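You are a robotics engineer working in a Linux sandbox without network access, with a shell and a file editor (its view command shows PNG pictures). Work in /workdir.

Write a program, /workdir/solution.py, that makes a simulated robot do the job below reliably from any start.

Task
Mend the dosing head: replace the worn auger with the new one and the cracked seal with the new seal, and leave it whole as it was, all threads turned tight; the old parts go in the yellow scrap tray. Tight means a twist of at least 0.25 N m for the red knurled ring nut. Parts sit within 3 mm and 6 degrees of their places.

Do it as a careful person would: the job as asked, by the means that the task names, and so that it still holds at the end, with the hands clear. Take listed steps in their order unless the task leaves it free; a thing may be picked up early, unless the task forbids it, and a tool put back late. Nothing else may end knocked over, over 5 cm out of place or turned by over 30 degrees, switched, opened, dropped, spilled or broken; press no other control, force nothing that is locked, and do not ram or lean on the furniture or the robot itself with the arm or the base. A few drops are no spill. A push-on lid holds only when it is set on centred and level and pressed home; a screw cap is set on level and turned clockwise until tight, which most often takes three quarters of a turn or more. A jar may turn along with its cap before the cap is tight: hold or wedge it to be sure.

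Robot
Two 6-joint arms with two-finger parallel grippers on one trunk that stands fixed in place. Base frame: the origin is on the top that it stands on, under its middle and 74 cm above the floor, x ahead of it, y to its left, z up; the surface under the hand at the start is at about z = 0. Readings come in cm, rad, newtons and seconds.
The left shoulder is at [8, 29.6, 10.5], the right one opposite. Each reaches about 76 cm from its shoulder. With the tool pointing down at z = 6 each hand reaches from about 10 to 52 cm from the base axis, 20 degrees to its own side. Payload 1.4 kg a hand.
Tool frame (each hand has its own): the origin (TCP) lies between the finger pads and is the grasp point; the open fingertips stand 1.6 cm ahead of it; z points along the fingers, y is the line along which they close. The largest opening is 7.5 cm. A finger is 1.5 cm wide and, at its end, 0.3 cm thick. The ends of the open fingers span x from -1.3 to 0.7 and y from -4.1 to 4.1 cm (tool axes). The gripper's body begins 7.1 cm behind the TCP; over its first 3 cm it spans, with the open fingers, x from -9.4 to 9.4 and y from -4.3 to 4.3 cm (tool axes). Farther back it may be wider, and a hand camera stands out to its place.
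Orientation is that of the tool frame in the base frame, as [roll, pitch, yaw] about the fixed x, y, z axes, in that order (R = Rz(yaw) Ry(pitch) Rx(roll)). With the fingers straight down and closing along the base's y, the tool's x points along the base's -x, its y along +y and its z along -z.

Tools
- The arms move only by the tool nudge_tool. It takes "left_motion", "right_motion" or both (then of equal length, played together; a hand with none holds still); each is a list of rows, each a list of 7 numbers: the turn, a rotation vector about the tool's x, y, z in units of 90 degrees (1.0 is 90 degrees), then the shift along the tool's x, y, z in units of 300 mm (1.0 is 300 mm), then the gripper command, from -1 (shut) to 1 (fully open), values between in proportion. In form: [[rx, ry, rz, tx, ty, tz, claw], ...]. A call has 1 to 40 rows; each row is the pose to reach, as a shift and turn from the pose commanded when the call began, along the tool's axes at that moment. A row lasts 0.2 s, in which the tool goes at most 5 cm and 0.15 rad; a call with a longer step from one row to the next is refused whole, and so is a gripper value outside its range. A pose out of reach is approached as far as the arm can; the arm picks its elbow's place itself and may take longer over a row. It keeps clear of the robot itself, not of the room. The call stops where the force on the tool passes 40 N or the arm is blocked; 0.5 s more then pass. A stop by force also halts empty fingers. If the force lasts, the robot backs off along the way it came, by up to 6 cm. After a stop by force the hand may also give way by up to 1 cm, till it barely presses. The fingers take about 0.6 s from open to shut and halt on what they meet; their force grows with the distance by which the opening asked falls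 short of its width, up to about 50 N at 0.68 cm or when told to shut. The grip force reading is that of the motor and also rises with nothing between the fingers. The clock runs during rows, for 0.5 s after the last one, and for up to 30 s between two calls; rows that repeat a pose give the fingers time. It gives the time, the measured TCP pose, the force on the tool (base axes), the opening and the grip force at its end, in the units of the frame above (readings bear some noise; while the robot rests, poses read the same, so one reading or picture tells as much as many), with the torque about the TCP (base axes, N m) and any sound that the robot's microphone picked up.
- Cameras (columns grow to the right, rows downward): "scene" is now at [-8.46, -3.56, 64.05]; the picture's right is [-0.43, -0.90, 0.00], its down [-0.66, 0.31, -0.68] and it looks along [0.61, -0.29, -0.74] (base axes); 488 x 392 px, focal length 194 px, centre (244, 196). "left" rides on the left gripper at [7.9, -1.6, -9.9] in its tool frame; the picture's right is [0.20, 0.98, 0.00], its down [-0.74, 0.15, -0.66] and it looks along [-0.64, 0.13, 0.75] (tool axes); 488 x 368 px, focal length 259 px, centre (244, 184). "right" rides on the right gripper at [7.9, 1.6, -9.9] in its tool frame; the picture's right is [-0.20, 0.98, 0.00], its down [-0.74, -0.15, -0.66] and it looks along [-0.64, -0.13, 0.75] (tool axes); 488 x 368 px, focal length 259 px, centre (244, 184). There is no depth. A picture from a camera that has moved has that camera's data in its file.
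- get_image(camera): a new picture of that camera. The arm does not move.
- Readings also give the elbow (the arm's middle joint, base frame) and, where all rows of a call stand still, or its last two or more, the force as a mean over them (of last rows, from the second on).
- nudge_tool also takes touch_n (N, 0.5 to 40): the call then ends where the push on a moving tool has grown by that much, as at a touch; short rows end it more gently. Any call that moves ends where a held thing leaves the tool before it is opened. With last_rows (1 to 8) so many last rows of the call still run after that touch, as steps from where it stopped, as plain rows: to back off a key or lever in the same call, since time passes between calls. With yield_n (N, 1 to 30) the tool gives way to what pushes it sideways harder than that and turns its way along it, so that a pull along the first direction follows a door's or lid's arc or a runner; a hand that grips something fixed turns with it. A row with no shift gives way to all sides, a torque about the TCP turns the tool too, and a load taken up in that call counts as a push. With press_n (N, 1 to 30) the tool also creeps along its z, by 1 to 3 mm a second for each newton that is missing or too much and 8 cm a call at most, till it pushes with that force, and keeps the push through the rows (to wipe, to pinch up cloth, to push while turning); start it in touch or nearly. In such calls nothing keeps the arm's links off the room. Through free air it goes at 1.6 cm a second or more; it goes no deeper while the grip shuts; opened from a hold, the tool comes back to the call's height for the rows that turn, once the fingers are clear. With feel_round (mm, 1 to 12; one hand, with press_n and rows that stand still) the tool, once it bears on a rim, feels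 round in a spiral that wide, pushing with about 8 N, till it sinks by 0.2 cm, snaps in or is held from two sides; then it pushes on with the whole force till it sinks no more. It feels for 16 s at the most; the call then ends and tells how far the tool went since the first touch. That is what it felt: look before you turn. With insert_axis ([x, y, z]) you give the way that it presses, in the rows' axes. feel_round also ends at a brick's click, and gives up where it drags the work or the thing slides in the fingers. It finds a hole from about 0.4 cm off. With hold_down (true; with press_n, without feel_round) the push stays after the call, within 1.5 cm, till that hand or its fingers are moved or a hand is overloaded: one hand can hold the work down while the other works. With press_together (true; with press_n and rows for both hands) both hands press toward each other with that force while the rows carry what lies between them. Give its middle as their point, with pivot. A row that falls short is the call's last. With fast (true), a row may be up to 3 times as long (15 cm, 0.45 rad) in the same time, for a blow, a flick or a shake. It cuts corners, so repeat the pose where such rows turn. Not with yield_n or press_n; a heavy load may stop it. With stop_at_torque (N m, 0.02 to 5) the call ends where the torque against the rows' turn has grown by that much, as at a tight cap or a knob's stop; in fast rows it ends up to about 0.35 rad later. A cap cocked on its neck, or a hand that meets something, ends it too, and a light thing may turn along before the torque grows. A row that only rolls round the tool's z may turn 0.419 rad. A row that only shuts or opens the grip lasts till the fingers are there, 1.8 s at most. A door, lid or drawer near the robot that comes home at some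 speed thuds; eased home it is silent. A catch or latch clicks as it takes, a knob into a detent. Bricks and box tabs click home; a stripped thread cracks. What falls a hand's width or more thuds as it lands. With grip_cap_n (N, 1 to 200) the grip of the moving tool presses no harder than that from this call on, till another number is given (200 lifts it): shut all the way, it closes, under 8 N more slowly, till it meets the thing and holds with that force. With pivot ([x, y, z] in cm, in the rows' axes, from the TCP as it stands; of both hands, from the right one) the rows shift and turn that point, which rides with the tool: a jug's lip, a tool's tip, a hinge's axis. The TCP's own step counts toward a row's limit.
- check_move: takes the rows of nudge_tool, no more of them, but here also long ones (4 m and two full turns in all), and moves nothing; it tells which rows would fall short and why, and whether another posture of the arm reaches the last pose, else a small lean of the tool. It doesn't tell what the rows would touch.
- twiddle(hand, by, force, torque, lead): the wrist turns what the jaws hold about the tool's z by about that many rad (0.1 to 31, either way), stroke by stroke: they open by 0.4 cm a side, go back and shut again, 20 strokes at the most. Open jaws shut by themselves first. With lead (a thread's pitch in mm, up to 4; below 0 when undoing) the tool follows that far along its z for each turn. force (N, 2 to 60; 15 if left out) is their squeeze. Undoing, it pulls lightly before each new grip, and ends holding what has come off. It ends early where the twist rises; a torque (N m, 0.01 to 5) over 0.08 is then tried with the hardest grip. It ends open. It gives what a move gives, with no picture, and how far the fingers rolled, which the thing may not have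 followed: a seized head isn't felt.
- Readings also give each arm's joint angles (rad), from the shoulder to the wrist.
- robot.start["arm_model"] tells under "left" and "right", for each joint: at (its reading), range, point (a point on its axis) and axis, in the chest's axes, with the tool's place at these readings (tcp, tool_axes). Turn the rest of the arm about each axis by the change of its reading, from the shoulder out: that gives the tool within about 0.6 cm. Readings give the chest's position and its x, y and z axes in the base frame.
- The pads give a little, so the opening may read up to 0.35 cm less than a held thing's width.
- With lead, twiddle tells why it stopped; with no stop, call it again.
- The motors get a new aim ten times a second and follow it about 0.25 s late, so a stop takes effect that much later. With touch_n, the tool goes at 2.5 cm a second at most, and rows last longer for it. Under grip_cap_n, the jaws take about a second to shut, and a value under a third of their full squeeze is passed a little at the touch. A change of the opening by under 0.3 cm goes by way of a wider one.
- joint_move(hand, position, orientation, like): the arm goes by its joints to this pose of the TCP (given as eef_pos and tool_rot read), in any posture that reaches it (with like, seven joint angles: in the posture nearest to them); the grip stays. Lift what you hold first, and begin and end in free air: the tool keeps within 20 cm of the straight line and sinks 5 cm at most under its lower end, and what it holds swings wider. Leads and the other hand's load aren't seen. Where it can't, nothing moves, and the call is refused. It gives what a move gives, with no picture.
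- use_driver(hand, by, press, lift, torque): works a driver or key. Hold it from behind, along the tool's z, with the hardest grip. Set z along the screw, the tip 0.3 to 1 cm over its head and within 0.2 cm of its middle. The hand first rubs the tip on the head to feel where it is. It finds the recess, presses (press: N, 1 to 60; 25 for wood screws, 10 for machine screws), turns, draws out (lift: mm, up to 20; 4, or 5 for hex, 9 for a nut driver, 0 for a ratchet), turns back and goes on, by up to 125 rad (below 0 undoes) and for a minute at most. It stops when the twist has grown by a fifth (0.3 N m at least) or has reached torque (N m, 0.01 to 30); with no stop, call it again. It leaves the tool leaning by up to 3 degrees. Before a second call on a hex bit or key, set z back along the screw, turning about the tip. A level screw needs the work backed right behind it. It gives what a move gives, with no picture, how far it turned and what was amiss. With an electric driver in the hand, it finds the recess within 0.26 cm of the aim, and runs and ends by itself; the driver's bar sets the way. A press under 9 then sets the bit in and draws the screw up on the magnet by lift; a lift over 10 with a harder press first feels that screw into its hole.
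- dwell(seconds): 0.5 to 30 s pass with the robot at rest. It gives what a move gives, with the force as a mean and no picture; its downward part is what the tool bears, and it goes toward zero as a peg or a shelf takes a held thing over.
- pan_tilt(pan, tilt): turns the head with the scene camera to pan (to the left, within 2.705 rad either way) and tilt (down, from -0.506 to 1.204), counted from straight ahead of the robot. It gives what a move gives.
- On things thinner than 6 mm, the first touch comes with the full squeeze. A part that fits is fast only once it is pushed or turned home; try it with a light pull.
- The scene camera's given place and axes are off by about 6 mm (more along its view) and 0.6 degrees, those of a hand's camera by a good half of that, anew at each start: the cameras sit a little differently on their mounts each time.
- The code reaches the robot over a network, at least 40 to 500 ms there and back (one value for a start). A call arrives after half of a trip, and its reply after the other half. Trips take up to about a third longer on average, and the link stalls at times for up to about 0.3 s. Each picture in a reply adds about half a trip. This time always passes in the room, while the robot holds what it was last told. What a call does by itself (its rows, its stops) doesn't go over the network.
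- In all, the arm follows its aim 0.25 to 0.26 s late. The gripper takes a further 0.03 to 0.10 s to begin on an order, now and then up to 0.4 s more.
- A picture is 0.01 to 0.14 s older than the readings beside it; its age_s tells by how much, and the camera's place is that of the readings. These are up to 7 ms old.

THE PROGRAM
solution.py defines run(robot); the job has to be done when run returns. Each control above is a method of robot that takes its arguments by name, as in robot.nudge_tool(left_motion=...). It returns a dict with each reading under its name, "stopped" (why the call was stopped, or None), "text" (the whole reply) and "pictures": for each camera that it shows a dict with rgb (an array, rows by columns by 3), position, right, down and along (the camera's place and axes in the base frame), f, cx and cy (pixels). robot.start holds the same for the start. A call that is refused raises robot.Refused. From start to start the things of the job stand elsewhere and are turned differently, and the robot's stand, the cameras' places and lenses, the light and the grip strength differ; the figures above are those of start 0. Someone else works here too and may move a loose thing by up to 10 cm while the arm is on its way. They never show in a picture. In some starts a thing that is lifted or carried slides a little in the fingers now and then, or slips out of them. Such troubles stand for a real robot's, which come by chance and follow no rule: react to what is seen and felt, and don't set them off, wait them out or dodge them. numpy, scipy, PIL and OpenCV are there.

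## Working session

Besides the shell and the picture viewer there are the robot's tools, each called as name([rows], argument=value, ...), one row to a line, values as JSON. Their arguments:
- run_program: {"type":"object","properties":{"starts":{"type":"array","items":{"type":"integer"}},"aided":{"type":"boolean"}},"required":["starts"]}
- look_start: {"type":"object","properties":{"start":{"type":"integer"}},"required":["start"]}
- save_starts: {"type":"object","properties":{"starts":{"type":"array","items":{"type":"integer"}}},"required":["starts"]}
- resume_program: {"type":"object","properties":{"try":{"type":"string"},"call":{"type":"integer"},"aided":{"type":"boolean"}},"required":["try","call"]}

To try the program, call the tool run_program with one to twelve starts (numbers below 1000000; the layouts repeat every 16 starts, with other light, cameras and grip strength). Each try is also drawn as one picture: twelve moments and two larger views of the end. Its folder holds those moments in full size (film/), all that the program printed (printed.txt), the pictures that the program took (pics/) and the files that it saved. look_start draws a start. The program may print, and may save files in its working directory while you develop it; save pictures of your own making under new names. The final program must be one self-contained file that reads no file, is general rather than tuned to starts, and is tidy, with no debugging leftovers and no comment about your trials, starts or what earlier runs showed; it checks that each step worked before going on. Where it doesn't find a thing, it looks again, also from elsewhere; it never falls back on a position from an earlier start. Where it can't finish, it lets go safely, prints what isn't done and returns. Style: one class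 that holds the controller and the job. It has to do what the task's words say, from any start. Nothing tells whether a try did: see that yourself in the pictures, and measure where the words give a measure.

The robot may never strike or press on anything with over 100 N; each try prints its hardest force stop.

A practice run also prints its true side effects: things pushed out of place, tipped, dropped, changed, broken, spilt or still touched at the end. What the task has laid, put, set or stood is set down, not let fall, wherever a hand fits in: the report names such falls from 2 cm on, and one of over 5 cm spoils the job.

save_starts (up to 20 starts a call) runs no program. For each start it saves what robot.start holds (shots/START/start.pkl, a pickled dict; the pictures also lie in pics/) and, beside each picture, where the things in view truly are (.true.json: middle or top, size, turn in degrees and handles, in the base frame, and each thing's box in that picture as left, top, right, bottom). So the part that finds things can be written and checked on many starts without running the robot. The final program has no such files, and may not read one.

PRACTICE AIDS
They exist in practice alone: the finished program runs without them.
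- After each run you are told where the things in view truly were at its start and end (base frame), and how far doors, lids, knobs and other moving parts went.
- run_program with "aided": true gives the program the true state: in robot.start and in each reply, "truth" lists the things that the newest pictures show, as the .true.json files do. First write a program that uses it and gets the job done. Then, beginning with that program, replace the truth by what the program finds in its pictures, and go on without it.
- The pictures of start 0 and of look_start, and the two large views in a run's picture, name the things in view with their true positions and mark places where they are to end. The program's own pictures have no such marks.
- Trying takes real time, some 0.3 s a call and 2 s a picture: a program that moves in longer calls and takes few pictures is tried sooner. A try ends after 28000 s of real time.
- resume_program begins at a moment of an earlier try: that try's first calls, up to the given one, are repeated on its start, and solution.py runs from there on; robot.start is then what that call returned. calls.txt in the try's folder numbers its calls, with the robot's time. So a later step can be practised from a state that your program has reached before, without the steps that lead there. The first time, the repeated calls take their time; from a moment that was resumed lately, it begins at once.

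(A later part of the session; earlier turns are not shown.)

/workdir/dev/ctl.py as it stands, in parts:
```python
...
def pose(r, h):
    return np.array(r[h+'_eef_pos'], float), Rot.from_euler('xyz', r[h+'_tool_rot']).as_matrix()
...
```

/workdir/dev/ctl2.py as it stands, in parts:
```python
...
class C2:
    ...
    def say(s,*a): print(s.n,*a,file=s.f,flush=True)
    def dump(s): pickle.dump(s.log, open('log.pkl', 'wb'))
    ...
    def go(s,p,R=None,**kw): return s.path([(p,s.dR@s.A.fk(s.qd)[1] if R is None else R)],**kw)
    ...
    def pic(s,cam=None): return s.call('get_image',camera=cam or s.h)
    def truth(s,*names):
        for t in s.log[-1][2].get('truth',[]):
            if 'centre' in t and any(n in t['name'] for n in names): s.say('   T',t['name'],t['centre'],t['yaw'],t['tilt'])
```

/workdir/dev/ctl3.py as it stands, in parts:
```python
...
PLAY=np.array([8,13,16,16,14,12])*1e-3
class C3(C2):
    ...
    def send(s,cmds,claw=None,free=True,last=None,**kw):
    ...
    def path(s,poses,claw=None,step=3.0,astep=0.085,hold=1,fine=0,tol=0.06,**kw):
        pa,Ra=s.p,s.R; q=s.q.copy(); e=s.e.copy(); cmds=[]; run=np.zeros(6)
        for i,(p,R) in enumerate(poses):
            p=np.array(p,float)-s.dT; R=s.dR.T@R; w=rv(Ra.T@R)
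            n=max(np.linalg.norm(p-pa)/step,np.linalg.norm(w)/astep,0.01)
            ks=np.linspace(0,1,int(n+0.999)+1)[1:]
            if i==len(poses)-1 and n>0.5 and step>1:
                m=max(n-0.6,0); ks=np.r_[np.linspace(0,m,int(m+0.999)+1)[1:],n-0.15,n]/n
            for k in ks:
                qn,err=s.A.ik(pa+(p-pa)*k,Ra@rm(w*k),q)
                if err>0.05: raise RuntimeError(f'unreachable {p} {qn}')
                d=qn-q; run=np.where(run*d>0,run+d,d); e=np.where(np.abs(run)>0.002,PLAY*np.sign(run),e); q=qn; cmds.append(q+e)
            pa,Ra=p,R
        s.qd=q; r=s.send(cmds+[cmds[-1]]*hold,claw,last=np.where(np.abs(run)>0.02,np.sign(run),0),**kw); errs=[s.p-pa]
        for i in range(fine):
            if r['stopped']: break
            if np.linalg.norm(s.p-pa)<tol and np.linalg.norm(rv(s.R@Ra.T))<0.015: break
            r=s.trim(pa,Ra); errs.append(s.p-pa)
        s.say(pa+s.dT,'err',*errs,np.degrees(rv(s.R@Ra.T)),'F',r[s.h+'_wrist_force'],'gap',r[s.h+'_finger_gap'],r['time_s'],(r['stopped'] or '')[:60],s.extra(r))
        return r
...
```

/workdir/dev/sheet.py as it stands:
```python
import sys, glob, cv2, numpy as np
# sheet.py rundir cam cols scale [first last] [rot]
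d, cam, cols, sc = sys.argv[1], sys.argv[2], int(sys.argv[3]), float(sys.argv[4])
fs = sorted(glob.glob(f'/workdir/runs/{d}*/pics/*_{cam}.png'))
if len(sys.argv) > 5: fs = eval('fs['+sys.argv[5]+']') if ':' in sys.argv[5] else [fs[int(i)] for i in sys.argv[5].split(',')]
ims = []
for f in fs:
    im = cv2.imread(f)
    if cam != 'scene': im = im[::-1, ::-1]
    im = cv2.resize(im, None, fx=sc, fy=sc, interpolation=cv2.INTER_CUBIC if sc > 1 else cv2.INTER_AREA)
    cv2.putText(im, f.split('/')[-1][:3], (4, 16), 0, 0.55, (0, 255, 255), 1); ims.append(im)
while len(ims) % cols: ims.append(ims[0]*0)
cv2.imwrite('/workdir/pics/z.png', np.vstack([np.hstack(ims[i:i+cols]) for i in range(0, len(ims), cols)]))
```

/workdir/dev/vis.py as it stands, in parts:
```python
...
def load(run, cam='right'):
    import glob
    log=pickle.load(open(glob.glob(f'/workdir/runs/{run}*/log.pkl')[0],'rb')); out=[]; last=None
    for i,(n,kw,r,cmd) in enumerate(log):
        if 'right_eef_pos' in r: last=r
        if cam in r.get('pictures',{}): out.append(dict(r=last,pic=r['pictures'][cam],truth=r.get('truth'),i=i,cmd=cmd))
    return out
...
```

resume_program(try="009_start7", call=70, aided=true)

```text
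start 7: the program ran to its end; ended at 431 s after 76 calls; force stops 0; side effects: dh auger old is still touched; picture: runs/013_start7/film.png
truly, at the start (base frame, cm): new seal middle [44.6, -15.1, 0.4], turned 55.0 degrees; dosing tube middle [33.6, -20.2, 10.4], turned -45.0 degrees; new auger middle [39.9, -42.6, 1.0], turned 118.0 degrees; red knurled ring nut middle [33.6, -20.2, 6.1], turned -45.0 degrees; yellow scrap tray top [18.7, -4.6, 0.4], turned -45.0 degrees; nail brush middle [38.9, 29.0, 1.7], turned -53.0 degrees; auger holder middle [49.5, -28.3, 1.3], turned -45.0 degrees; torch middle [26.2, 38.9, 2.2], turned -31.0 degrees; leaflet middle [54.9, -2.8, 13.3], turned -44.0 degrees; yellow scrap tray middle [18.7, -4.6, 1.8], turned -45.0 degrees
truly, at the end (base frame, cm): new seal middle [44.6, -15.1, 0.4], turned 55.0 degrees; brass backing ring middle [33.6, -20.2, 6.4], turned -43.0 degrees; dosing tube middle [25.3, -33.8, 3.6], turned -56.0 degrees; new auger middle [39.9, -42.6, 1.0], turned 118.0 degrees; red knurled ring nut middle [25.3, -33.8, 1.7], turned -144.0 degrees; worn auger middle [34.5, -20.1, 12.9], turned -28.0 degrees; yellow scrap tray top [18.7, -4.6, 0.4], turned -45.0 degrees; nail brush middle [38.9, 29.0, 1.7], turned -53.0 degrees; auger holder middle [49.5, -28.3, 1.3], turned -45.0 degrees; torch middle [26.2, 38.9, 2.2], turned -31.0 degrees; yellow scrap tray middle [18.7, -4.6, 1.8], turned -45.0 degrees; leaflet middle [54.9, -2.8, 13.3], turned -44.0 degrees
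```

```bash
cd /workdir; cut -c1-420 runs/013*/dev.txt
```

```text
1 [ 34.6 -19.2  17. ] err [0.34 0.24 1.03] [ 0.83 -2.22 -0.38] F [-1.7, -0.1, -3.4] gap 1.82 280.0  
1 === yaw 0 [0.2, 0]
5 [ 33.6 -20.2  14.2] err [0.05 0.06 0.31] [ 0.01  0.04 -0.08] [ 0.04  0.01 -0.08] [ 0.01 -0.02  0.01] [-0.25 -0.34 -0.  ] F [1.1, 1.2, 0.0] gap 1.79 285.5  
6    T worn auger [33.7, -20.0, 12.4] -44.0 2
10 [ 33.7 -20.4  13.1] err [-0.06 -0.1  -0.12] [-0.09  0.05 -0.29] [-0.01  0.01  0.06] [ 0.11 -0.02  0.21] [ 0.51 -0.73  0.27] F [1.1, 0.9, -0.2] gap 1.79 291.1  
11    T worn auger [33.9, -20.2, 11.5] -44.0 2
12 [ 35.41 -19.94  10.41] [-1.1, -0.1, 1.8] 303.7 stopped in row 2 (right hand): it sank and bears again, or is held from two sides; the commanded pose is now the measured one the right tool went since the first touch: [0.79, 0.31, -1.53]
13    T worn auger [35.8, -19.6, 9.1] -44.0 10
14 [ 35.46 -19.84  13.81] err [-0.31 -0.16 -0.67] [-0.35  1.15 -0.03] F [1.2, 0.5, -2.9] gap 1.79 306.4  
14 === yaw 0 [-0.2, 0]
16 [ 33.6 -20.2  14.2] err [-0.03 -0.01 -0.11] [ 0.01 -0.01 -0.02] [-0.25  0.27 -0.09] F [-1.4, -0.5, -3.0] gap 1.79 309.4  
17    T worn auger [33.7, -20.1, 12.3] -44.0 1
21 [ 33.3 -20.3  13.2] err [-0.04  0.01  0.32] [0.1  0.07 0.18] [ 0.    0.01 -0.11] [ 0.    0.02 -0.1 ] [ 0.02 -0.48 -0.09] F [1.5, 0.0, -0.2] gap 1.79 314.9  
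22    T worn auger [33.4, -20.2, 11.2] -44.0 2
23 [ 32.74 -20.21  10.88] [4.3, -2.1, 6.3] 334.2 None the right tool went since the first touch: [-0.41, 0.07, -0.01]
24    T worn auger [33.2, -20.2, 9.6] -46.0 8
25 [ 32.79 -20.11  14.28] err [-0.   -0.08 -2.83] [-0.48  2.14 -0.14] F [16.5, 3.5, -17.1] gap 1.79 336.7  
25 === yaw 0 [0, 0.2]
29 [ 33.6 -20.2  14.2] err [-1.82  0.07 -0.46] [-0.38 -0.1  -0.09] [0.15 0.01 0.24] [ 0.15 -0.04  0.03] [-0.14  1.71  0.06] F [-1.3, -0.7, -2.6] gap 1.79 342.1  
30    T worn auger [33.8, -20.0, 12.3] -41.0 1
34 [ 33.4 -20.2  13.2] err [0.09 0.06 0.38] [0.13 0.1  0.2 ] [ 0.02  0.07 -0.13] [ 0.02  0.06 -0.09] [ 0.26 -0.64  0.07] F [0.5, 0.4, -0.3] gap 1.79 347.6  
35    T worn auger [33.6, -20.0, 11.2] -42.0 3
36 [ 34.38 -19.83  11.97] [0.1, 0.3, 2.5] 354.9 stopped in row 2 (right hand): it sank and bears again, or is held from two sides; the commanded pose is now the measured one the right tool went since the first touch: [0.62, 0.31, -0.55]
37    T worn auger [34.7, -19.5, 10.6] -42.0 8
38 [ 34.43 -19.73  15.37] err [-0.29 -0.15 -0.62] [-0.33  0.92 -0.  ] F [-0.6, 0.6, -2.7] gap 1.79 357.5  
38 === yaw 0 [0, -0.25]
41 [ 33.6 -20.2  14.2] err [-0.02  0.01 -0.08] [-0.02  0.   -0.06] [0.02 0.   0.04] [0.1  0.4  0.04] F [-1.6, -0.3, -1.8] gap 1.79 361.7  
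42    T worn auger [33.7, -20.0, 12.4] -42.0 2
46 [ 33.5  -20.65  13.1 ] err [-0.06 -0.03  0.2 ] [0.14 0.03 0.2 ] [ 0.03 -0.03 -0.14] [ 0.05 -0.02 -0.15] [ 0.24 -0.47  0.22] F [1.2, 1.2, 0.7] gap 1.79 367.3  
47    T worn auger [33.7, -20.5, 11.1] -41.0 3
48 [ 34.61 -20.43  11.94] [-0.8, 0.1, 2.6] 373.9 stopped in row 2 (right hand): it sank and bears again, or is held from two sides; the commanded pose is now the measured one the right tool went since the first touch: [0.55, 0.11, -0.55]
49    T worn auger [35.0, -20.1, 10.6] -42.0 8
50 [ 34.66 -20.33  15.34] err [-0.34 -0.13 -0.61] [-0.31  0.98  0.04] F [0.7, 0.9, -2.2] gap 1.79 376.5  
50 === yaw 7 [0, 0]
54 [ 33.6 -20.2  14.2] err [ 0.12 -0.07 -0.05] [-0.05 -0.02 -0.1 ] [ 0.03 -0.01  0.07] [ 0.04 -0.01  0.09] [0.14 0.58 0.25] F [-1.8, -0.3, -2.7] gap 1.79 382.3  
55    T worn auger [33.7, -19.9, 12.5] -34.0 2
59 [ 33.5 -20.5  13. ] err [-0.13 -0.08  0.16] [ 0.22 -0.06  0.18] [0.09 0.08 0.18] [-0.11  0.01 -0.11] [ 0.48 -0.66  0.01] F [1.1, 0.8, 0.1] gap 1.79 387.9  
60    T worn auger [33.5, -20.2, 11.1] -34.0 3
61 [ 32.56 -20.28  12.09] [-0.6, -3.3, 4.2] 406.3 None the right tool went since the first touch: [-0.63, 0.1, -0.2]
62    T worn auger [33.0, -20.2, 10.8] -38.0 10
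63 [ 32.61 -20.18  15.49] err [-1.58  0.25 -1.94] [0.26 4.83 2.12] F [-2.0, -0.3, -2.7] gap 1.79 408.8  
63 === yaw 14 [0, 0]
67 [ 33.6 -20.2  14.2] err [-0.16  0.34 -0.61] [0.09 0.06 0.03] [-0.04  0.02  0.03] [-0.03  0.05  0.04] [-0.01  1.52  1.2 ] F [-2.2, -0.3, -2.1] gap 1.79 414.3  
68    T worn auger [33.6, -19.9, 12.4] -26.0 1
72 [ 33.6 -20.5  13.1] err [-0.04 -0.07  0.11] [ 0.22 -0.14  0.25] [-0.05  0.03 -0.17] [-0.06  0.05 -0.08] [ 0.05 -0.45 -0.19] F [1.9, -1.0, 0.4] gap 1.79 419.9  
73    T worn auger [33.7, -20.3, 11.3] -28.0 3
74 [ 34.64 -20.33  11.93] [-1.3, 0.2, 1.3] 428.3 stopped in row 2 (right hand): it sank and bears again, or is held from two sides; the commanded pose is now the measured one the right tool went since the first touch: [0.61, 0.15, -0.55]
75    T worn auger [34.9, -20.0, 10.6] -28.0 8
76 [ 34.69 -20.23  15.33] err [-0.36 -0.07 -0.62] [-0.32  1.25  0.06] F [-0.2, -0.3, -2.2] gap 1.79 430.8  
```

```bash
cd /workdir; cat > solution.py <<'E'
import sys; sys.path.insert(0, '/workdir/dev')
from ctl3 import *
def run(robot):
    c = C3(robot,7,claw=-1)
    try:
        H = np.array([33.6, -20.2, 0]); c.dT=np.array([0.05,0.1,0.4]); c.dR=rm(np.radians([0.9,-0.8,0.2]))
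        def aug():
            c.pic(); return [t for t in c.log[-1][2]['truth'] if t['name']=='worn auger'][0]
        c.go(H+[1,1,17],ori(19.5,42))
        for yaw,off in [(0,[0,0]),(0,[0.2,0]),(0,[-0.2,0]),(0,[0,0.2]),(0,[0,-0.2]),(7,[0.1,0.1]),(-7,[0,0]),(14,[0,0])]:
            c.say('=== yaw',yaw,off)
            R0=ori(19.5+yaw,45)
            c.go(H+[0,0,14.2],R0,fine=1); t=aug(); c.truth('worn')
            Rt=c.dR@c.R; b=Rt.T@(np.array(t['centre'])-[0,0,3.8]-c.p-c.dT)
            be=np.radians(15)
            def at(x,z,be):
                R=rm([0,be,0])@R0
                return H+np.r_[off,0]+[x-0.495*np.cos(be),0,7.3+z+0.495*np.sin(be)]-R@b,R
            c.go(*at(0,0.4,be),fine=2); aug(); c.truth('worn')
            W=[at(0,z,be) for z in (0.2,0,-0.15,-0.3)]+[at(x,-0.3-x/3,be) for x in (0.15,0.3,0.45,0.6,0.75)]
            W+=[at(0.75,-0.55-0.3*k,be*(1-k)) for k in np.linspace(0,1,7)[1:]]
            W+=[at(0.75-0.3*k,-0.85-1.0*k,0) for k in np.linspace(0,1,6)[1:]]
            c.path(W,step=1,hold=2,free=False); aug(); c.truth('worn')
            c.go(H+[0,0,14.2],step=0.7)
    finally:
        c.dump()
E
```

```text
(no output)
```

resume_program(try="009_start7", call=70, aided=true)

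```text
start 7: the program ran to its end; ended at 405 s after 78 calls; force stops 0; side effects: dh auger old is still touched; picture: runs/014_start7/film.png
truly, at the start (base frame, cm): new seal middle [44.6, -15.1, 0.4], turned 55.0 degrees; dosing tube middle [33.6, -20.2, 10.4], turned -45.0 degrees; new auger middle [39.9, -42.6, 1.0], turned 118.0 degrees; red knurled ring nut middle [33.6, -20.2, 6.1], turned -45.0 degrees; yellow scrap tray top [18.7, -4.6, 0.4], turned -45.0 degrees; nail brush middle [38.9, 29.0, 1.7], turned -53.0 degrees; auger holder middle [49.5, -28.3, 1.3], turned -45.0 degrees; torch middle [26.2, 38.9, 2.2], turned -31.0 degrees; leaflet middle [54.9, -2.8, 13.3], turned -44.0 degrees; yellow scrap tray middle [18.7, -4.6, 1.8], turned -45.0 degrees
truly, at the end (base frame, cm): new seal middle [44.6, -15.1, 0.4], turned 55.0 degrees; brass backing ring middle [33.5, -20.2, 6.4], turned -43.0 degrees; dosing tube middle [25.3, -33.8, 3.6], turned -56.0 degrees; new auger middle [39.9, -42.6, 1.0], turned 118.0 degrees; red knurled ring nut middle [25.3, -33.8, 1.7], turned -144.0 degrees; worn auger middle [33.7, -20.1, 12.1], turned -30.0 degrees; cracked seal middle [33.5, -20.2, 5.6], turned -43.0 degrees; yellow scrap tray top [18.7, -4.6, 0.4], turned -45.0 degrees; nail brush middle [38.9, 29.0, 1.7], turned -53.0 degrees; auger holder middle [49.5, -28.3, 1.3], turned -45.0 degrees; torch middle [26.2, 38.9, 2.2], turned -31.0 degrees; yellow scrap tray middle [18.7, -4.6, 1.8], turned -45.0 degrees; leaflet middle [54.9, -2.8, 13.3], turned -44.0 degrees
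```

```bash
cd /workdir; cut -c1-220 runs/014*/dev.txt | grep -A1 -E "===|T worn" | grep -E "===|T worn| 1[01]\.[0-9 ]+\] err"
```

```text
1 === yaw 0 [0, 0]
4    T worn auger [33.7, -20.0, 12.4] -44.0 2
8    T worn auger [34.3, -20.2, 11.4] -45.0 13
9 [ 33.5  -20.35  11.13] err [-0.16  0.06  0.58] [ 0.47 -0.63  0.16] F [0.9, -1.0, 1.4] gap 1.83 293.9  
10    T worn auger [33.5, -20.2, 9.9] -44.0 2
11 === yaw 0 [0.2, 0]
14    T worn auger [33.6, -20.0, 12.3] -44.0 1
18    T worn auger [34.4, -20.3, 11.4] -45.0 14
19 [ 33.7  -20.42  11.13] err [-0.12  0.1   1.68] [ 0.8  -1.18  0.28] F [-6.9, -3.3, 11.5] gap 1.8 309.7  
20    T worn auger [33.7, -20.2, 11.0] -44.0 3
21 === yaw 0 [-0.2, 0]
24    T worn auger [33.6, -20.1, 12.3] -44.0 1
28    T worn auger [34.0, -20.2, 11.4] -45.0 14
29 [ 33.27 -20.38  11.14] err [0.12 0.12 0.24] [0.12 0.1  0.3 ] F [2.1, 0.2, 1.8] gap 1.8 325.0  
30    T worn auger [33.5, -20.2, 9.5] -44.0 1
31 === yaw 0 [0, 0.2]
34    T worn auger [33.7, -20.1, 12.3] -44.0 1
38    T worn auger [34.3, -19.9, 11.4] -45.0 14
39 [ 33.53 -20.14  11.14] err [-0.12 -0.07  0.24] [-0.31 -0.18 -0.  ] F [0.4, -1.3, 1.7] gap 1.8 341.0  
40    T worn auger [33.5, -20.2, 9.5] -44.0 2
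41 === yaw 0 [0, -0.2]
43    T worn auger [33.7, -20.1, 12.4] -44.0 1
46    T worn auger [34.2, -20.3, 11.4] -45.0 14
47 [ 33.49 -20.48  11.06] err [-0.1   0.13  1.59] [ 0.93 -1.31  0.24] F [-5.1, -2.5, 10.1] gap 1.8 354.5  
48    T worn auger [33.5, -20.2, 10.9] -43.0 3
49 === yaw 7 [0.1, 0.1]
52    T worn auger [33.7, -20.0, 12.4] -37.0 1
55    T worn auger [34.3, -20.1, 11.4] -38.0 14
56 [ 33.55 -20.28  11.06] err [-0.21 -0.01  1.54] [ 0.42 -1.08 -0.17] F [-4.9, -2.5, 10.9] gap 1.8 369.1  
57    T worn auger [33.5, -20.2, 10.8] -37.0 3
58 === yaw -7 [0, 0]
61    T worn auger [33.6, -20.1, 12.1] -51.0 1
65    T worn auger [34.1, -20.2, 11.3] -51.0 14
66 [ 33.42 -20.31  11.14] err [-0.1   0.04  1.5 ] [ 0.66 -1.65  0.26] F [-4.4, -1.8, 10.2] gap 1.8 385.7  
67    T worn auger [33.5, -20.2, 10.8] -50.0 3
68 === yaw 14 [0, 0]
71    T worn auger [33.7, -20.0, 12.4] -30.0 1
75    T worn auger [34.2, -20.2, 11.4] -31.0 14
76 [ 33.48 -20.41  11.06] err [-0.13  0.02  1.54] [ 1.12 -1.11 -0.18] F [-6.2, -4.2, 12.1] gap 1.8 402.3  
77    T worn auger [33.5, -20.2, 10.9] -30.0 3
```

```bash
cd /workdir; cat > dev/crop.py <<'E'
import sys, glob, cv2, numpy as np
# crop.py run cam cols scale x0 y0 x1 y1 sel   (coordinates in the upright picture)
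d, cam, cols, sc = sys.argv[1], sys.argv[2], int(sys.argv[3]), float(sys.argv[4]); x0,y0,x1,y1=map(int,sys.argv[5:9])
fs = sorted(glob.glob(f'/workdir/runs/{d}*/pics/*_{cam}.png'))
if len(sys.argv) > 9: a=sys.argv[9]; fs = eval('fs['+a+']') if ':' in a else [fs[int(i)] for i in a.split(',')]
ims = []
for f in fs:
    im = cv2.imread(f)
    if cam != 'scene': im = im[::-1, ::-1]
    im = cv2.resize(im[y0:y1,x0:x1], None, fx=sc, fy=sc, interpolation=cv2.INTER_CUBIC)
    im = (255*(im/255.)**0.7).astype(np.uint8)
    cv2.putText(im, f.split('/')[-1][:3], (4, 16), 0, 0.55, (0, 255, 255), 1); ims.append(im)
while len(ims) % cols: ims.append(ims[0]*0)
cv2.imwrite('/workdir/pics/z.png', np.vstack([np.hstack(ims[i:i+cols]) for i in range(0, len(ims), cols)]))
E
python3 dev/crop.py 014 right 3 5 195 245 295 335 0,1,2,3,4,5,-3,-2,-1
```

```text
(no output)
```

View /workdir/pics/z.png

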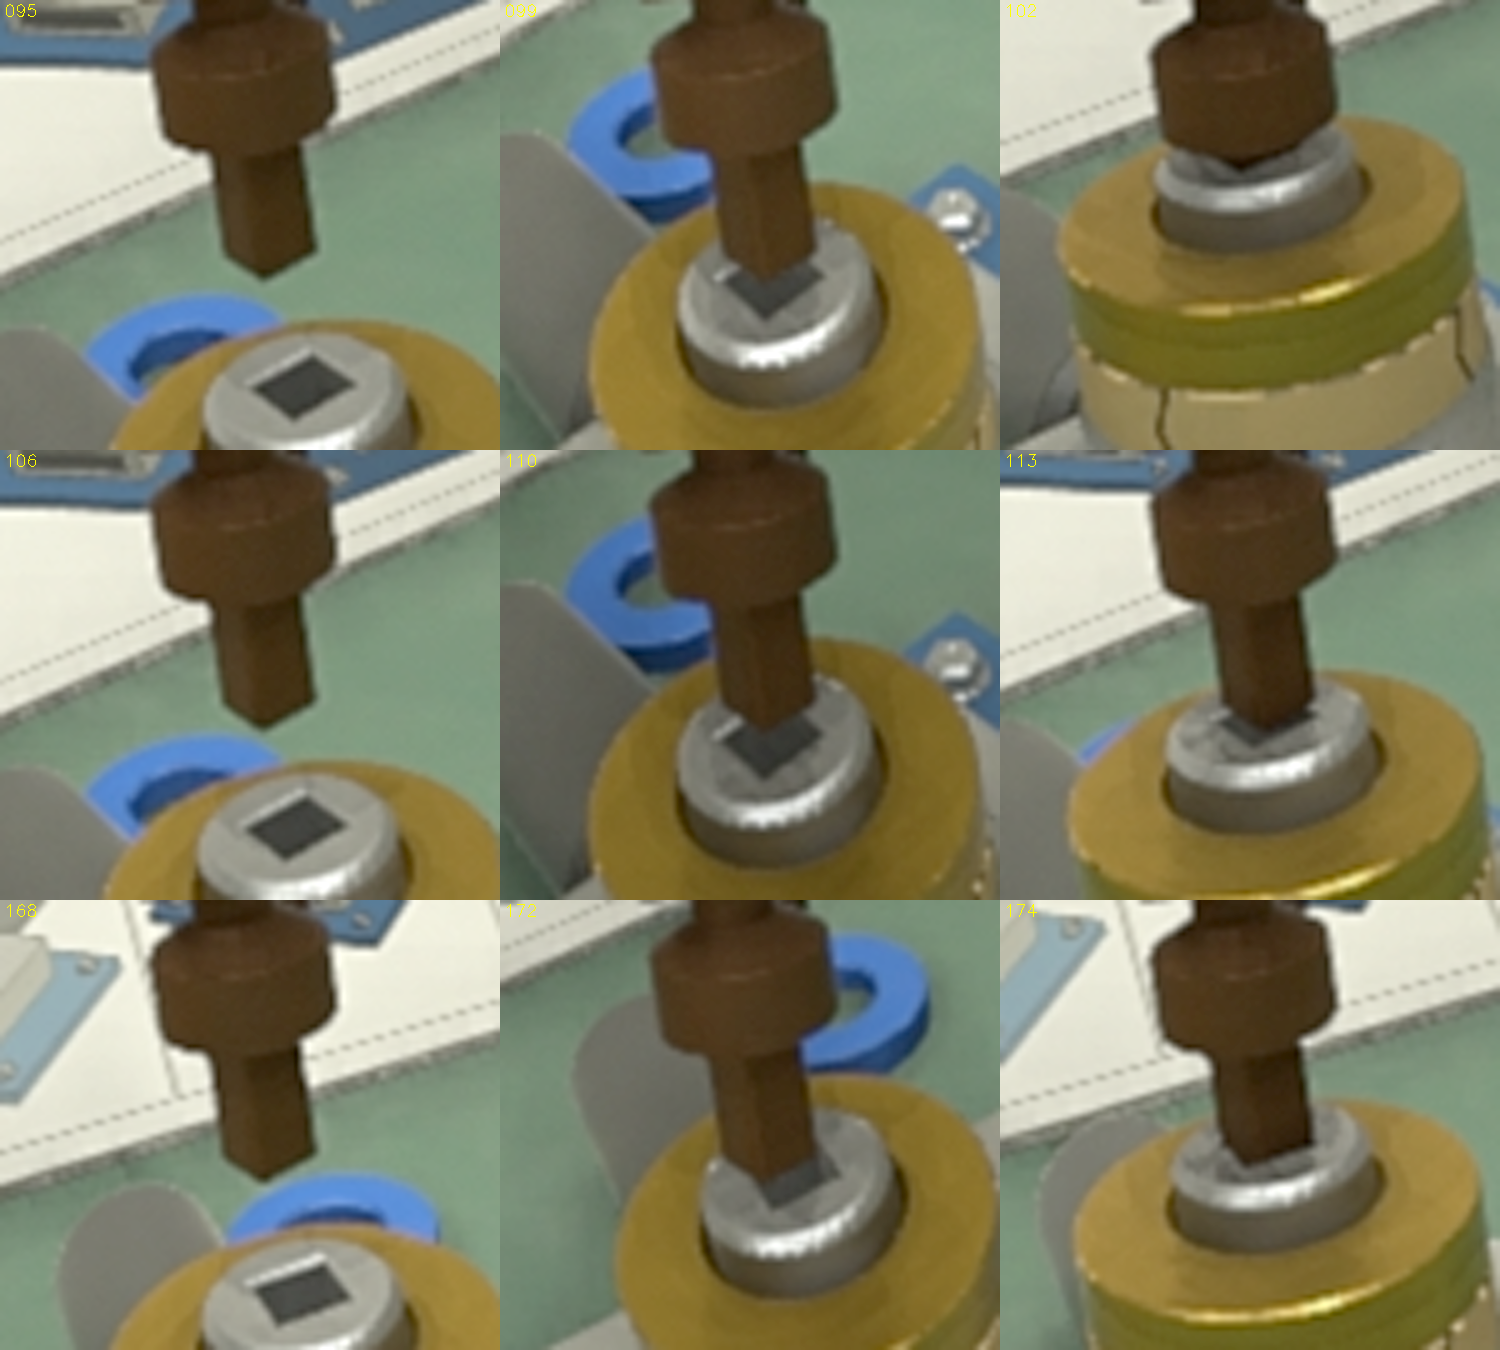

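```bash
cd /workdir/dev; cat > k1.py <<'E'
from ctl3 import *
import glob
A=Arm(pickle.load(open('../shots/7/start.pkl','rb')),'right')
X=[];Y=[]
for run in ('014',):
    log=pickle.load(open(glob.glob(f'../runs/{run}*/log.pkl')[0],'rb'))
    p,R=pose(log[0][2],'right')
    for n,kw,r,_ in log[1:]:
        if n!='nudge_tool': continue
        row=np.array(kw['right_motion'][-1]); p=p+R@row[3:6]*30; R=R@rm(row[:3]*np.pi/2)
        pm,Rm=pose(r,'right'); q,_=A.ik(pm,Rm,np.array(r['right_joint angles'])[A.idx],lim=False); qc,_=A.ik(p,R,q,lim=False)
        pp,RR,P,Ax=A.fk(q,True); J=np.vstack([np.cross(Ax,pp-P).T/100,Ax.T])
        tau=-J.T@np.r_[r['right_wrist_force'],r['right_torque']]
        X.append(qc-q);Y.append(tau)
X=np.array(X);Y=np.array(Y)
for j in range(6):
    c=np.polyfit(Y[:,j],X[:,j],1); print(j,'K',1/c[0],'off',c[1],'res',np.std(X[:,j]-np.polyval(c,Y[:,j])),'tau range',Y[:,j].min(),Y[:,j].max())
print(P,pp)
print(log[-1][2]['text'])
E
python3 k1.py
```

```text
0 K 66.79753974942477 off -0.0033681006643141312 res 0.004470635386815784 tau range -0.4609588387506834 0.506361507249529
1 K 659.468373198373 off 0.021424320876265626 res 0.01164731689143207 tau range -0.8358825490520162 2.9991372568888823
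2 K 61.06041740439121 off 0.021745660620548616 res 0.0060359345755763285 tau range -1.6832971360868207 2.7638190280434873
3 K -21.77174456430491 off -0.0050124657855637215 res 0.015213146266689542 tau range -0.9227204588064029 0.5717502467633016
4 K -19.78003540693204 off -0.005974451896361586 res 0.010175703191890763 tau range -0.23296845844029856 0.24463614893117702
5 K 6.194189161505323 off -0.009128650379524933 res 0.008837443874145243 tau range -0.11975442421005458 0.09430784521319571
[[  6.   -30.01   6.4 ]
 [  7.94 -29.52  10.49]
 [ -2.59 -32.16  34.56]
 [ 21.87 -26.01  34.12]
 [ 29.52 -24.1   31.25]
 [ 28.7  -23.48  26.05]] [ 33.59 -20.32  13.52]
time_s: 404.4
left_eef_pos: [38.83, 21.97, 13.48]
left_tool_rot: [-3.131, -0.004, 3.133]
left_wrist_force: [0.3, 0.2, -0.4]
left_torque: [0.01, 0.03, 0.0]
left_finger_gap: 7.51
left_finger_force: 0.0
left_joint angles: [0.209, 0.433, 0.0, 1.258, 1.452, 1.56, 0.201]
left_elbow: [18.76, 27.5, 34.62]
right_eef_pos: [33.59, -20.32, 13.52]
right_tool_rot: [-3.138, 0.759, -2.559]
right_wrist_force: [-1.2, -1.3, -2.2]
right_torque: [0.02, -0.01, -0.01]
right_finger_gap: 1.8
right_finger_force: 56.2
right_joint angles: [0.246, -0.424, 0.0, 2.253, 0.581, 1.346, -0.248]
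right_elbow: [-2.49, -32.35, 34.52]
right joints allow a turn about the tool's z of: [2.443, -1.92]
chest position: [0.0, -0.01, 10.49]
chest axes: [[1.0, 0.0, 0.0], [0.0, 1.0, 0.0], [0.0, 0.0, 1.0]]
head pan, tilt: [-0.218, 0.993]
```

```bash
cd /workdir/dev; cat > k1.py <<'E'
from ctl3 import *
import glob
A=Arm(pickle.load(open('../shots/7/start.pkl','rb')),'right')
for run in ('014',):
    log=pickle.load(open(glob.glob(f'../runs/{run}*/log.pkl')[0],'rb'))
    p,R=pose(log[0][2],'right')
    for i,(n,kw,r,_) in enumerate(log[1:40]):
        if n!='nudge_tool': continue
        row=np.array(kw['right_motion'][-1]); p=p+R@row[3:6]*30; R=R@rm(row[:3]*np.pi/2)
        pm,Rm=pose(r,'right'); q,_=A.ik(pm,Rm,np.array(r['right_joint angles'])[A.idx],lim=False); qc,_=A.ik(p,R,q,lim=False)
        pp,RR,P,Ax=A.fk(q,True); J=np.vstack([np.cross(Ax,pp-P).T/100,Ax.T])
        tau=-J.T@np.r_[r['right_wrist_force'],r['right_torque']]
        print(i+1,((qc-q)*1000).round(0),tau, r['right_wrist_force'],r['right_torque'])
E
python3 k1.py; grep -n "mean" -m3 ../runs/014*/calls.txt | cut -c1-300; python3 - <<'E'
import pickle,glob
log=pickle.load(open(glob.glob('/workdir/runs/014*/log.pkl')[0],'rb'))
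print(log[19][2]['text']); print(log[19][2].keys())
E
```

```text
1 [ 2. 26. -4. 30.  5.  3.] [-0.18 -0.81 -1.54 -0.73  0.1   0.03] [-1.7, -0.2, -3.4] [0.0, -0.06, 0.05]
2 [-13.  -4.  37.  -6. -19. -25.] [ 0.41  0.3   0.67  0.32 -0.23  0.05] [1.3, -1.0, 1.4] [-0.01, 0.05, -0.01]
3 [-13.  -5.  40.  -6. -17. -29.] [ 0.1   0.03  0.39  0.26 -0.04 -0.03] [1.3, 0.2, 0.5] [0.0, 0.07, -0.03]
5 [ -9.  31.  -1.  27. -14. -24.] [-0.26 -0.6  -1.41 -0.79  0.12 -0.09] [-2.8, 0.2, -2.4] [0.01, -0.01, -0.06]
6 [ -8.  28.   5.  23. -17. -21.] [-0.19 -0.32 -1.14 -0.75  0.08 -0.02] [-2.9, -0.3, -1.5] [0.01, -0.03, 0.0]
7 [ -6.  26.   6.  24. -15.  -1.] [-0.09 -0.6  -1.28 -0.67 -0.06  0.07] [-2.1, -0.5, -2.4] [-0.07, -0.04, 0.03]
9 [  2.  13.  38. -11.   8.  -3.] [ 0.31  0.27  0.56  0.2  -0.16  0.08] [0.9, -1.0, 1.4] [-0.02, 0.1, 0.05]
11 [ 1. 24. -6. 36.  2. -1.] [ 0.03 -0.61 -1.49 -0.81  0.    0.02] [-2.2, -1.0, -2.7] [0.03, -0.04, 0.03]
12 [-11.  19.  -2.  32. -22.  -0.] [-0.41 -0.78 -1.61 -0.8   0.22 -0.02] [-2.3, 0.6, -3.2] [-0.02, -0.04, 0.02]
13 [ -9.  18.   1.  27. -20.   0.] [-0.46 -0.49 -1.19 -0.63  0.24 -0.06] [-2.3, 0.9, -2.2] [-0.01, -0.05, -0.01]
15 [ -7.  29.   2.  26. -13. -21.] [-0.34 -0.71 -1.39 -0.7   0.12 -0.04] [-2.3, 0.5, -2.7] [-0.04, -0.01, -0.02]
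16 [ -6.  32.   5.  25. -12. -20.] [ 0.26 -0.53 -1.3  -0.71 -0.18  0.01] [-2.2, -1.5, -2.3] [0.01, -0.05, -0.04]
17 [ -4.  29.   7.  21. -10. -20.] [-0.01 -0.68 -1.64 -0.92 -0.06 -0.03] [-3.1, -0.8, -2.8] [-0.02, -0.04, -0.05]
19 [  5.  29.  68. -49.  18.  -1.] [ 0.22  2.89  2.48 -0.29 -0.12  0.05] [-6.9, -3.3, 11.5] [-0.12, 0.36, 0.03]
21 [ 1. 22. -3. 35.  6.  5.] [-0.17 -0.63 -1.51 -0.8   0.1  -0.  ] [-2.4, -0.3, -2.8] [0.01, -0.06, 0.02]
22 [-11.  -3.  -4.  31. -22.   1.] [-0.06 -0.67 -0.82 -0.19  0.04  0.02] [0.5, 0.3, -2.5] [0.0, -0.03, 0.03]
23 [-10.  -3.  -4.  30. -23.   2.] [-0.11 -0.62 -0.95 -0.32  0.01  0.04] [-0.3, 0.3, -2.5] [-0.06, -0.08, 0.0]
25 [ -8.  32.   0.  27. -14. -21.] [-0.42 -0.62 -1.47 -0.81  0.2  -0.09] [-3.0, 0.6, -2.6] [0.01, -0.03, -0.04]
26 [ -5.  33.   2.  24.  -9. -20.] [-0.39 -0.36 -1.06 -0.62  0.16 -0.06] [-2.6, 0.6, -1.7] [-0.02, -0.06, -0.03]
27 [ -5.  30.   4.  23. -11. -22.] [ 0.03 -0.57 -1.4  -0.81 -0.05 -0.04] [-2.6, -0.8, -2.3] [0.0, 0.0, -0.05]
29 [ 8. -9. 44. -4. 15.  5.] [0.08 0.39 1.08 0.57 0.   0.04] [2.1, 0.2, 1.8] [0.02, 0.1, 0.07]
31 [ 5. 21. -1. 31. 10.  6.] [ 0.15 -0.66 -1.16 -0.47 -0.09  0.08] [-0.5, -0.9, -2.7] [0.0, -0.05, 0.05]
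32 [-7. -3.  0. -2.  3.  5.] [-0.03 -0.39 -0.6  -0.27  0.05 -0.03] [-0.3, 0.0, -1.3] [0.02, 0.05, 0.0]
33 [ -6.  -5.  -0.   0. -16.   3.] [-0.09 -0.68 -0.87 -0.31 -0.    0.  ] [0.1, 0.5, -2.2] [-0.09, 0.04, -0.04]
35 [ -7.  28.   7.  22. -13. -21.] [ 0.01 -0.5  -1.25 -0.72 -0.04 -0.03] [-2.4, -0.7, -2.1] [0.0, -0.03, -0.05]
36 [ -7.  23.  11.  20. -12. -23.] [-0.12 -0.61 -1.1  -0.49  0.03 -0.03] [-1.5, 0.0, -2.4] [0.0, -0.03, -0.03]
37 [ -6.  24.   9.  22. -12. -26.] [-0.24 -0.5  -1.17 -0.61  0.12 -0.04] [-2.3, 0.1, -2.2] [0.03, -0.06, -0.01]
39 [  2.  -0.  41. -13.  -1.  -0.] [ 0.39  0.32  0.5   0.08 -0.23  0.07] [0.4, -1.3, 1.7] [-0.05, 0.13, 0.0]
time_s: 309.7
left_eef_pos: [38.83, 21.96, 13.48]
left_tool_rot: [-3.131, -0.004, 3.133]
left_wrist_force: [1.1, -0.5, -0.6]
left_mean force: [-0.07, 0.44, -0.04]
left_torque: [0.01, -0.03, 0.05]
left_finger_gap: 7.51
left_finger_force: 0.1
left_joint angles: [0.209, 0.433, 0.0, 1.258, 1.452, 1.56, 0.201]
left_elbow: [18.76, 27.5, 34.62]
right_eef_pos: [33.53, -20.42, 12.41]
right_tool_rot: [-3.136, 0.791, -2.796]
right_wrist_force: [-6.9, -3.3, 11.5]
right_mean force: [-6.04, -2.47, 10.84]
right_torque: [-0.12, 0.36, 0.03]
right_finger_gap: 1.8
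right_finger_force: 56.1
right_joint angles: [0.335, -0.473, 0.0, 2.346, 0.478, 1.569, -0.007]
right_elbow: [-3.71, -33.32, 33.89]
right joints allow a turn about the tool's z of: [2.094, -2.094]
chest position: [0.0, -0.01, 10.49]
chest axes: [[1.0, 0.0, 0.0001], [0.0, 1.0, -0.0001], [-0.0001, 0.0001, 1.0]]
head pan, tilt: [-0.218, 0.993]
dict_keys(['stopped', 'text', 'time_s', 'left_eef_pos', 'left_tool_rot', 'left_wrist_force', 'left_mean force', 'left_torque', 'left_finger_gap', 'left_finger_force', 'left_joint angles', 'left_elbow', 'right_eef_pos', 'right_tool_rot', 'right_wrist_force', 'right_mean force', 'right_torque', 'right_finger_gap', 'right_finger_force', 'right_joint angles', 'right_elbow', "right joints allow a turn about the tool's z of", 'chest position', 'chest axes', 'head pan, tilt', 'truth', 'pictures'])
```

```bash
cd /workdir; cat >> dev/ctl3.py <<'E'

K=np.array([80,80,80,10,10,10.])
def press(s,way,b):
    """way: (point, R, force)"""
    q=s.q.copy(); e=np.clip(s.e,-PLAY,PLAY); run=np.zeros(6); cmds=[]
    for B,R,f in way:
        p=B-R@b-s.dT; R=s.dR.T@R
        qn,_=s.A.ik(p,R,q); d=qn-q; run=np.where(run*d>0,run+d,d); e=np.where(np.abs(run)>0.002,PLAY*np.sign(run),e); q=qn
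        pp,RR,P,Ax=s.A.fk(q,True)
        cmds.append(q+e+np.cross(Ax,pp+RR@b-P)@f/100/K)
    s.qd=q; r=s.send(cmds,free=False)
    s.say('press',s.p+s.dT+s.dR@s.R@b,'F',r['right_wrist_force'],r['time_s'],r['stopped'] or '')
C3.press=press
E
sed -i 's/pa,Ra=s.p,s.R; q=s.q.copy(); e=s.e.copy(); cmds=\[\]; run=np.zeros(6)/pa,Ra=s.p,s.R; q=s.q.copy(); e=np.clip(s.e,-PLAY,PLAY); cmds=[]; run=np.zeros(6)/' dev/ctl3.py
cat > solution.py <<'E'
import sys; sys.path.insert(0, '/workdir/dev')
from ctl3 import *
def run(robot):
    c = C3(robot,7,claw=-1)
    try:
        H = np.array([33.6, -20.2, 0]); c.dT=np.array([0.05,0.1,0.4]); c.dR=rm(np.radians([0.9,-0.8,0.2]))
        def aug():
            c.pic(); return [t for t in c.log[-1][2]['truth'] if t['name']=='worn auger'][0]
        c.go(H+[1,1,17],ori(19.5,42))
        for tilt in (0,12):
          for yaw,off in [(0,[0.15,0]),(8,[-0.15,0]),(-10,[0,0.15]),(12,[0,-0.15]),(-15,[0.1,0.1]),(20,[0,0])]:
            c.say('=== yaw',yaw,off,tilt)
            R0=ori(19.5+yaw,45)
            c.go(H+[0,0,14.2],R0,fine=1); t=aug()
            Rt=c.dR@c.R; b=Rt.T@(np.array(t['centre'])-[0,0,3.8]-c.p-c.dT)
            be=np.radians(tilt); x0=-0.025*tilt
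            def at(x,z,be,w=0): return H+np.r_[off,0]+[x,0,7.3+z],rm([0,be,0])@rm([0,0,np.radians(w)])@R0
            B,R=at(x0,0.5,be); c.go(B-R@b,R,fine=2); aug(); c.truth('worn')
            dn=np.array([0,0,-1.])
            W=[at(x0,z,be)+(dn*f,) for z,f in ((0.3,0),(0.1,0),(-0.05,0),(-0.15,0.5),(-0.2,1.5))]
            if tilt: W+=[at(x0*(1-k),-0.2,be*(1-0.7*k))+(dn*2,) for k in (0.25,0.5,0.75,1)]
            ws=[-3,-6,-9,-12,-15,-18,-15,-12,-9,-6,-3,0,3,6,9,12,15,18,15,12,9,6,3,0]
            W+=[at(0,-0.3,be*0.3*(1-i/24),w)+(dn*3,) for i,w in enumerate(ws)]
            c.press(W+W[-1:],b); aug(); c.truth('worn')
            c.go(H+[0,0,14.2],step=0.7)
    finally:
        c.dump()
E
```

```text
(no output)
```

resume_program(try="009_start7", call=70, aided=true)

```text
start 7: the program ran to its end; ended at 493 s after 117 calls; force stops 0; side effects: dh auger old is still touched; picture: runs/015_start7/film.png
truly, at the start (base frame, cm): new seal middle [44.6, -15.1, 0.4], turned 55.0 degrees; dosing tube middle [33.6, -20.2, 10.4], turned -45.0 degrees; new auger middle [39.9, -42.6, 1.0], turned 118.0 degrees; red knurled ring nut middle [33.6, -20.2, 6.1], turned -45.0 degrees; yellow scrap tray top [18.7, -4.6, 0.4], turned -45.0 degrees; nail brush middle [38.9, 29.0, 1.7], turned -53.0 degrees; auger holder middle [49.5, -28.3, 1.3], turned -45.0 degrees; torch middle [26.2, 38.9, 2.2], turned -31.0 degrees; leaflet middle [54.9, -2.8, 13.3], turned -44.0 degrees; yellow scrap tray middle [18.7, -4.6, 1.8], turned -45.0 degrees
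truly, at the end (base frame, cm): new seal middle [44.6, -15.1, 0.4], turned 55.0 degrees; brass backing ring middle [33.6, -20.2, 6.4], turned -43.0 degrees; dosing tube middle [25.3, -33.8, 3.6], turned -56.0 degrees; new auger middle [39.9, -42.6, 1.0], turned 118.0 degrees; red knurled ring nut middle [25.3, -33.8, 1.7], turned -144.0 degrees; worn auger middle [34.0, -19.8, 12.2], turned -19.0 degrees; cracked seal middle [33.6, -20.2, 5.6], turned -43.0 degrees; yellow scrap tray top [18.7, -4.6, 0.4], turned -45.0 degrees; nail brush middle [38.9, 29.0, 1.7], turned -53.0 degrees; auger holder middle [49.5, -28.3, 1.3], turned -45.0 degrees; torch middle [26.2, 38.9, 2.2], turned -31.0 degrees; yellow scrap tray middle [18.7, -4.6, 1.8], turned -45.0 degrees; leaflet middle [54.9, -2.8, 13.3], turned -44.0 degrees
```

```bash
cd /workdir; cut -c1-220 runs/015*/dev.txt | grep -E "===|T worn|press"
```

```text
1 === yaw 0 [0.15, 0] 0
7    T worn auger [33.7, -20.2, 11.6] -44.0 2
8 press [ 34.02 -20.06   7.27] F [2.2, -0.7, 3.9] 293.4 
9    T worn auger [34.0, -20.1, 11.1] -44.0 3
10 === yaw 8 [-0.15, 0] 0
15    T worn auger [33.5, -20.3, 11.6] -36.0 2
16 press [ 33.49 -19.99   6.61] F [3.3, 1.0, 0.6] 307.5 
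17    T worn auger [33.5, -20.2, 10.4] -48.0 2
18 === yaw -10 [0, 0.15] 0
25    T worn auger [33.6, -20.0, 11.5] -65.0 2
26 press [ 33.43 -20.12   7.02] F [-2.0, -1.3, 2.3] 325.0 
27    T worn auger [33.5, -20.2, 10.9] -66.0 2
28 === yaw 12 [0, -0.15] 0
35    T worn auger [33.6, -20.4, 11.6] -44.0 2
36 press [ 33.84 -20.17   7.25] F [0.0, -0.5, 4.2] 342.7 
37    T worn auger [33.9, -20.3, 11.1] -44.0 3
38 === yaw -15 [0.1, 0.1] 0
45    T worn auger [33.7, -20.0, 11.6] -71.0 2
46 press [ 33.47 -20.12   7.05] F [-2.4, -1.9, 1.7] 360.1 
47    T worn auger [33.5, -20.2, 10.9] -71.0 1
48 === yaw 20 [0, 0] 0
55    T worn auger [33.8, -20.1, 11.6] -36.0 2
56 press [ 33.21 -20.23   6.49] F [3.5, 0.7, 0.2] 378.0 
57    T worn auger [33.5, -20.2, 10.3] -46.0 2
58 === yaw 0 [0.15, 0] 12
65    T worn auger [34.3, -20.2, 11.5] -67.0 10
66 press [ 33.45 -20.16   7.06] F [1.2, -1.0, 4.7] 397.5 
67    T worn auger [33.5, -20.2, 10.9] -66.0 2
68 === yaw 8 [-0.15, 0] 12
74    T worn auger [34.0, -20.2, 11.6] -59.0 10
75 press [ 33.44 -20.16   6.25] F [3.5, -1.3, 1.5] 414.4 
76    T worn auger [33.5, -20.1, 10.0] -55.0 2
77 === yaw -10 [0, 0.15] 12
84    T worn auger [34.3, -19.8, 11.1] -49.0 4
85 press [ 33.47 -19.86   6.81] F [-1.7, -1.6, 1.1] 433.6 
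86    T worn auger [34.0, -19.6, 10.5] -49.0 16
87 === yaw 12 [0, -0.15] 12
94    T worn auger [34.1, -20.5, 11.5] -27.0 9
95 press [ 33.64 -20.13   7.15] F [1.6, -0.5, 3.7] 452.5 
96    T worn auger [33.7, -20.3, 11.0] -27.0 17
97 === yaw -15 [0.1, 0.1] 12
104    T worn auger [34.1, -20.0, 11.4] -54.0 5
105 press [ 33.7  -19.3    6.73] F [0.5, 0.3, -0.8] 471.6 
106    T worn auger [33.7, -19.3, 10.5] -53.0 16
107 === yaw 20 [0, 0] 12
114    T worn auger [34.2, -20.3, 11.4] -19.0 10
115 press [ 34.2  -20.27   6.92] F [3.5, 1.6, 0.7] 491.1 
116    T worn auger [34.2, -20.4, 10.8] -19.0 17
```

```bash
cd /workdir; python3 dev/sheet.py 010_start5 right 4 0.8 1:21; python3 - <<'E'
import sys; sys.path.insert(0,'/workdir/dev')
from vis import *
for v in load('010_start5')[1:]:
    p,R=pose(v['r'],'right'); print(p, R[:,2], R[:,0], v['r']['right_joint angles'], v['r']['right_finger_gap'])
E
```

```text
[ 27.36 -26.79  15.88] [ 0.07  0.03 -1.  ] [-0.94 -0.33 -0.07] [0.168, -0.105, 0.0, 1.78, 1.396, 1.548, -0.175] 7.51
[ 25.97 -22.74  16.45] [ 0.01  0.03 -1.  ] [-0.43 -0.9  -0.03] [0.459, -0.112, 0.0, 1.768, 1.461, 1.546, -0.672] 7.51
[ 27.22 -20.23  16.41] [-0.02  0.04 -1.  ] [ 0.17 -0.99 -0.04] [0.576, -0.084, 0.0, 1.742, 1.477, 1.529, -1.162] 7.51
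[ 25.96 -22.66  15.96] [ 0.07  0.02 -1.  ] [-0.94 -0.34 -0.07] [0.354, -0.113, 0.0, 1.785, 1.401, 1.576, 0.01] 7.51
[ 25.88 -22.59  16.4 ] [ 0.03 -0.02 -1.  ] [-0.9   0.43 -0.04] [0.246, -0.117, 0.0, 1.775, 1.457, 1.597, 0.686] 7.51
[ 29.3  -24.78  16.42] [ 0.03 -0.05 -1.  ] [-0.43  0.9  -0.06] [0.086, -0.086, 0.0, 1.742, 1.463, 1.625, 1.206] 7.51
[ 26.19 -22.54  14.61] [ 0.21  0.09 -0.97] [-0.91 -0.35 -0.23] [0.349, -0.26, 0.0, 1.953, 1.216, 1.56, -0.014] 7.51
[ 27.7  -22.43  10.76] [ 0.21  0.06 -0.98] [-0.91 -0.35 -0.22] [0.347, -0.197, 0.0, 2.056, 1.061, 1.581, -0.014] 7.51
[ 27.44 -22.07  10.66] [ 0.49  0.19 -0.85] [-0.79 -0.31 -0.53] [0.347, -0.525, 0.0, 2.334, 0.78, 1.557, -0.016] 7.51
[ 28.34 -22.02  11.08] [ 0.64  0.22 -0.73] [-0.69 -0.24 -0.68] [0.349, -0.681, 0.0, 2.464, 0.609, 1.581, 0.01] 7.51
[ 29.46 -23.58  12.36] [ 0.4   0.49 -0.78] [-0.51 -0.59 -0.63] [0.047, -0.459, 0.0, 2.255, 0.845, 1.086, -0.686] 7.51
[ 27.97 -20.35  12.83] [ 0.62 -0.12 -0.77] [-0.76  0.14 -0.63] [0.635, -0.483, 0.0, 2.251, 0.862, 2.054, 0.686] 7.51
[ 29.01 -22.03  18.82] [ 0.46  0.16 -0.87] [-0.82 -0.29 -0.49] [0.33, -0.38, 0.0, 1.913, 1.098, 1.566, -0.007] 7.51
[ 33.09 -19.97  20.07] [ 0.28  0.11 -0.95] [-0.9  -0.32 -0.3 ] [0.347, -0.007, 0.0, 1.518, 1.326, 1.559, 0.007] 7.51
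[ 34.3  -28.3   14.28] [ 0.13  0.3  -0.94] [-0.39 -0.86 -0.33] [0.017, -0.009, 0.0, 1.747, 1.265, 1.265, -1.103] 7.51
[ 39.7  -28.51  11.37] [ 0.02  0.16 -0.99] [-0.17 -0.97 -0.16] [0.089, 0.264, 0.0, 1.552, 1.295, 1.408, -1.307] 7.51
[ 40.14 -29.86   9.24] [-0.03  0.5  -0.87] [ 0.07 -0.86 -0.5 ] [-0.127, 0.323, 0.0, 1.581, 1.347, 1.056, -1.803] 7.51
[ 44.05 -27.55   8.21] [-0.13  0.15 -0.98] [ 0.48 -0.86 -0.2 ] [0.096, 0.466, 0.0, 1.4, 1.388, 1.405, -1.995] 7.51
[ 40.13 -32.24  12.03] [ 0.06  0.06 -1.  ] [-0.76 -0.65 -0.08] [-0.012, 0.34, 0.0, 1.431, 1.311, 1.508, -0.719] 7.51
[ 30.84 -35.82   7.93] [-0.01  0.01 -1.  ] [-0.99  0.17  0.01] [-0.223, 0.127, 0.0, 1.874, 1.148, 1.564, -0.056] 6.02
[ 30.84 -35.82   7.93] [-0.01  0.01 -1.  ] [-0.99  0.17  0.01] [-0.223, 0.127, 0.0, 1.874, 1.148, 1.566, -0.056] 4.11
[ 30.83 -35.82   7.92] [-0.01  0.01 -1.  ] [-0.99  0.17  0.01] [-0.225, 0.127, 0.0, 1.874, 1.148, 1.566, -0.054] 1.89
[ 30.83 -35.82   7.92] [-0.01  0.01 -1.  ] [-0.99  0.17  0.01] [-0.225, 0.127, 0.0, 1.874, 1.148, 1.566, -0.054] 0.22
```

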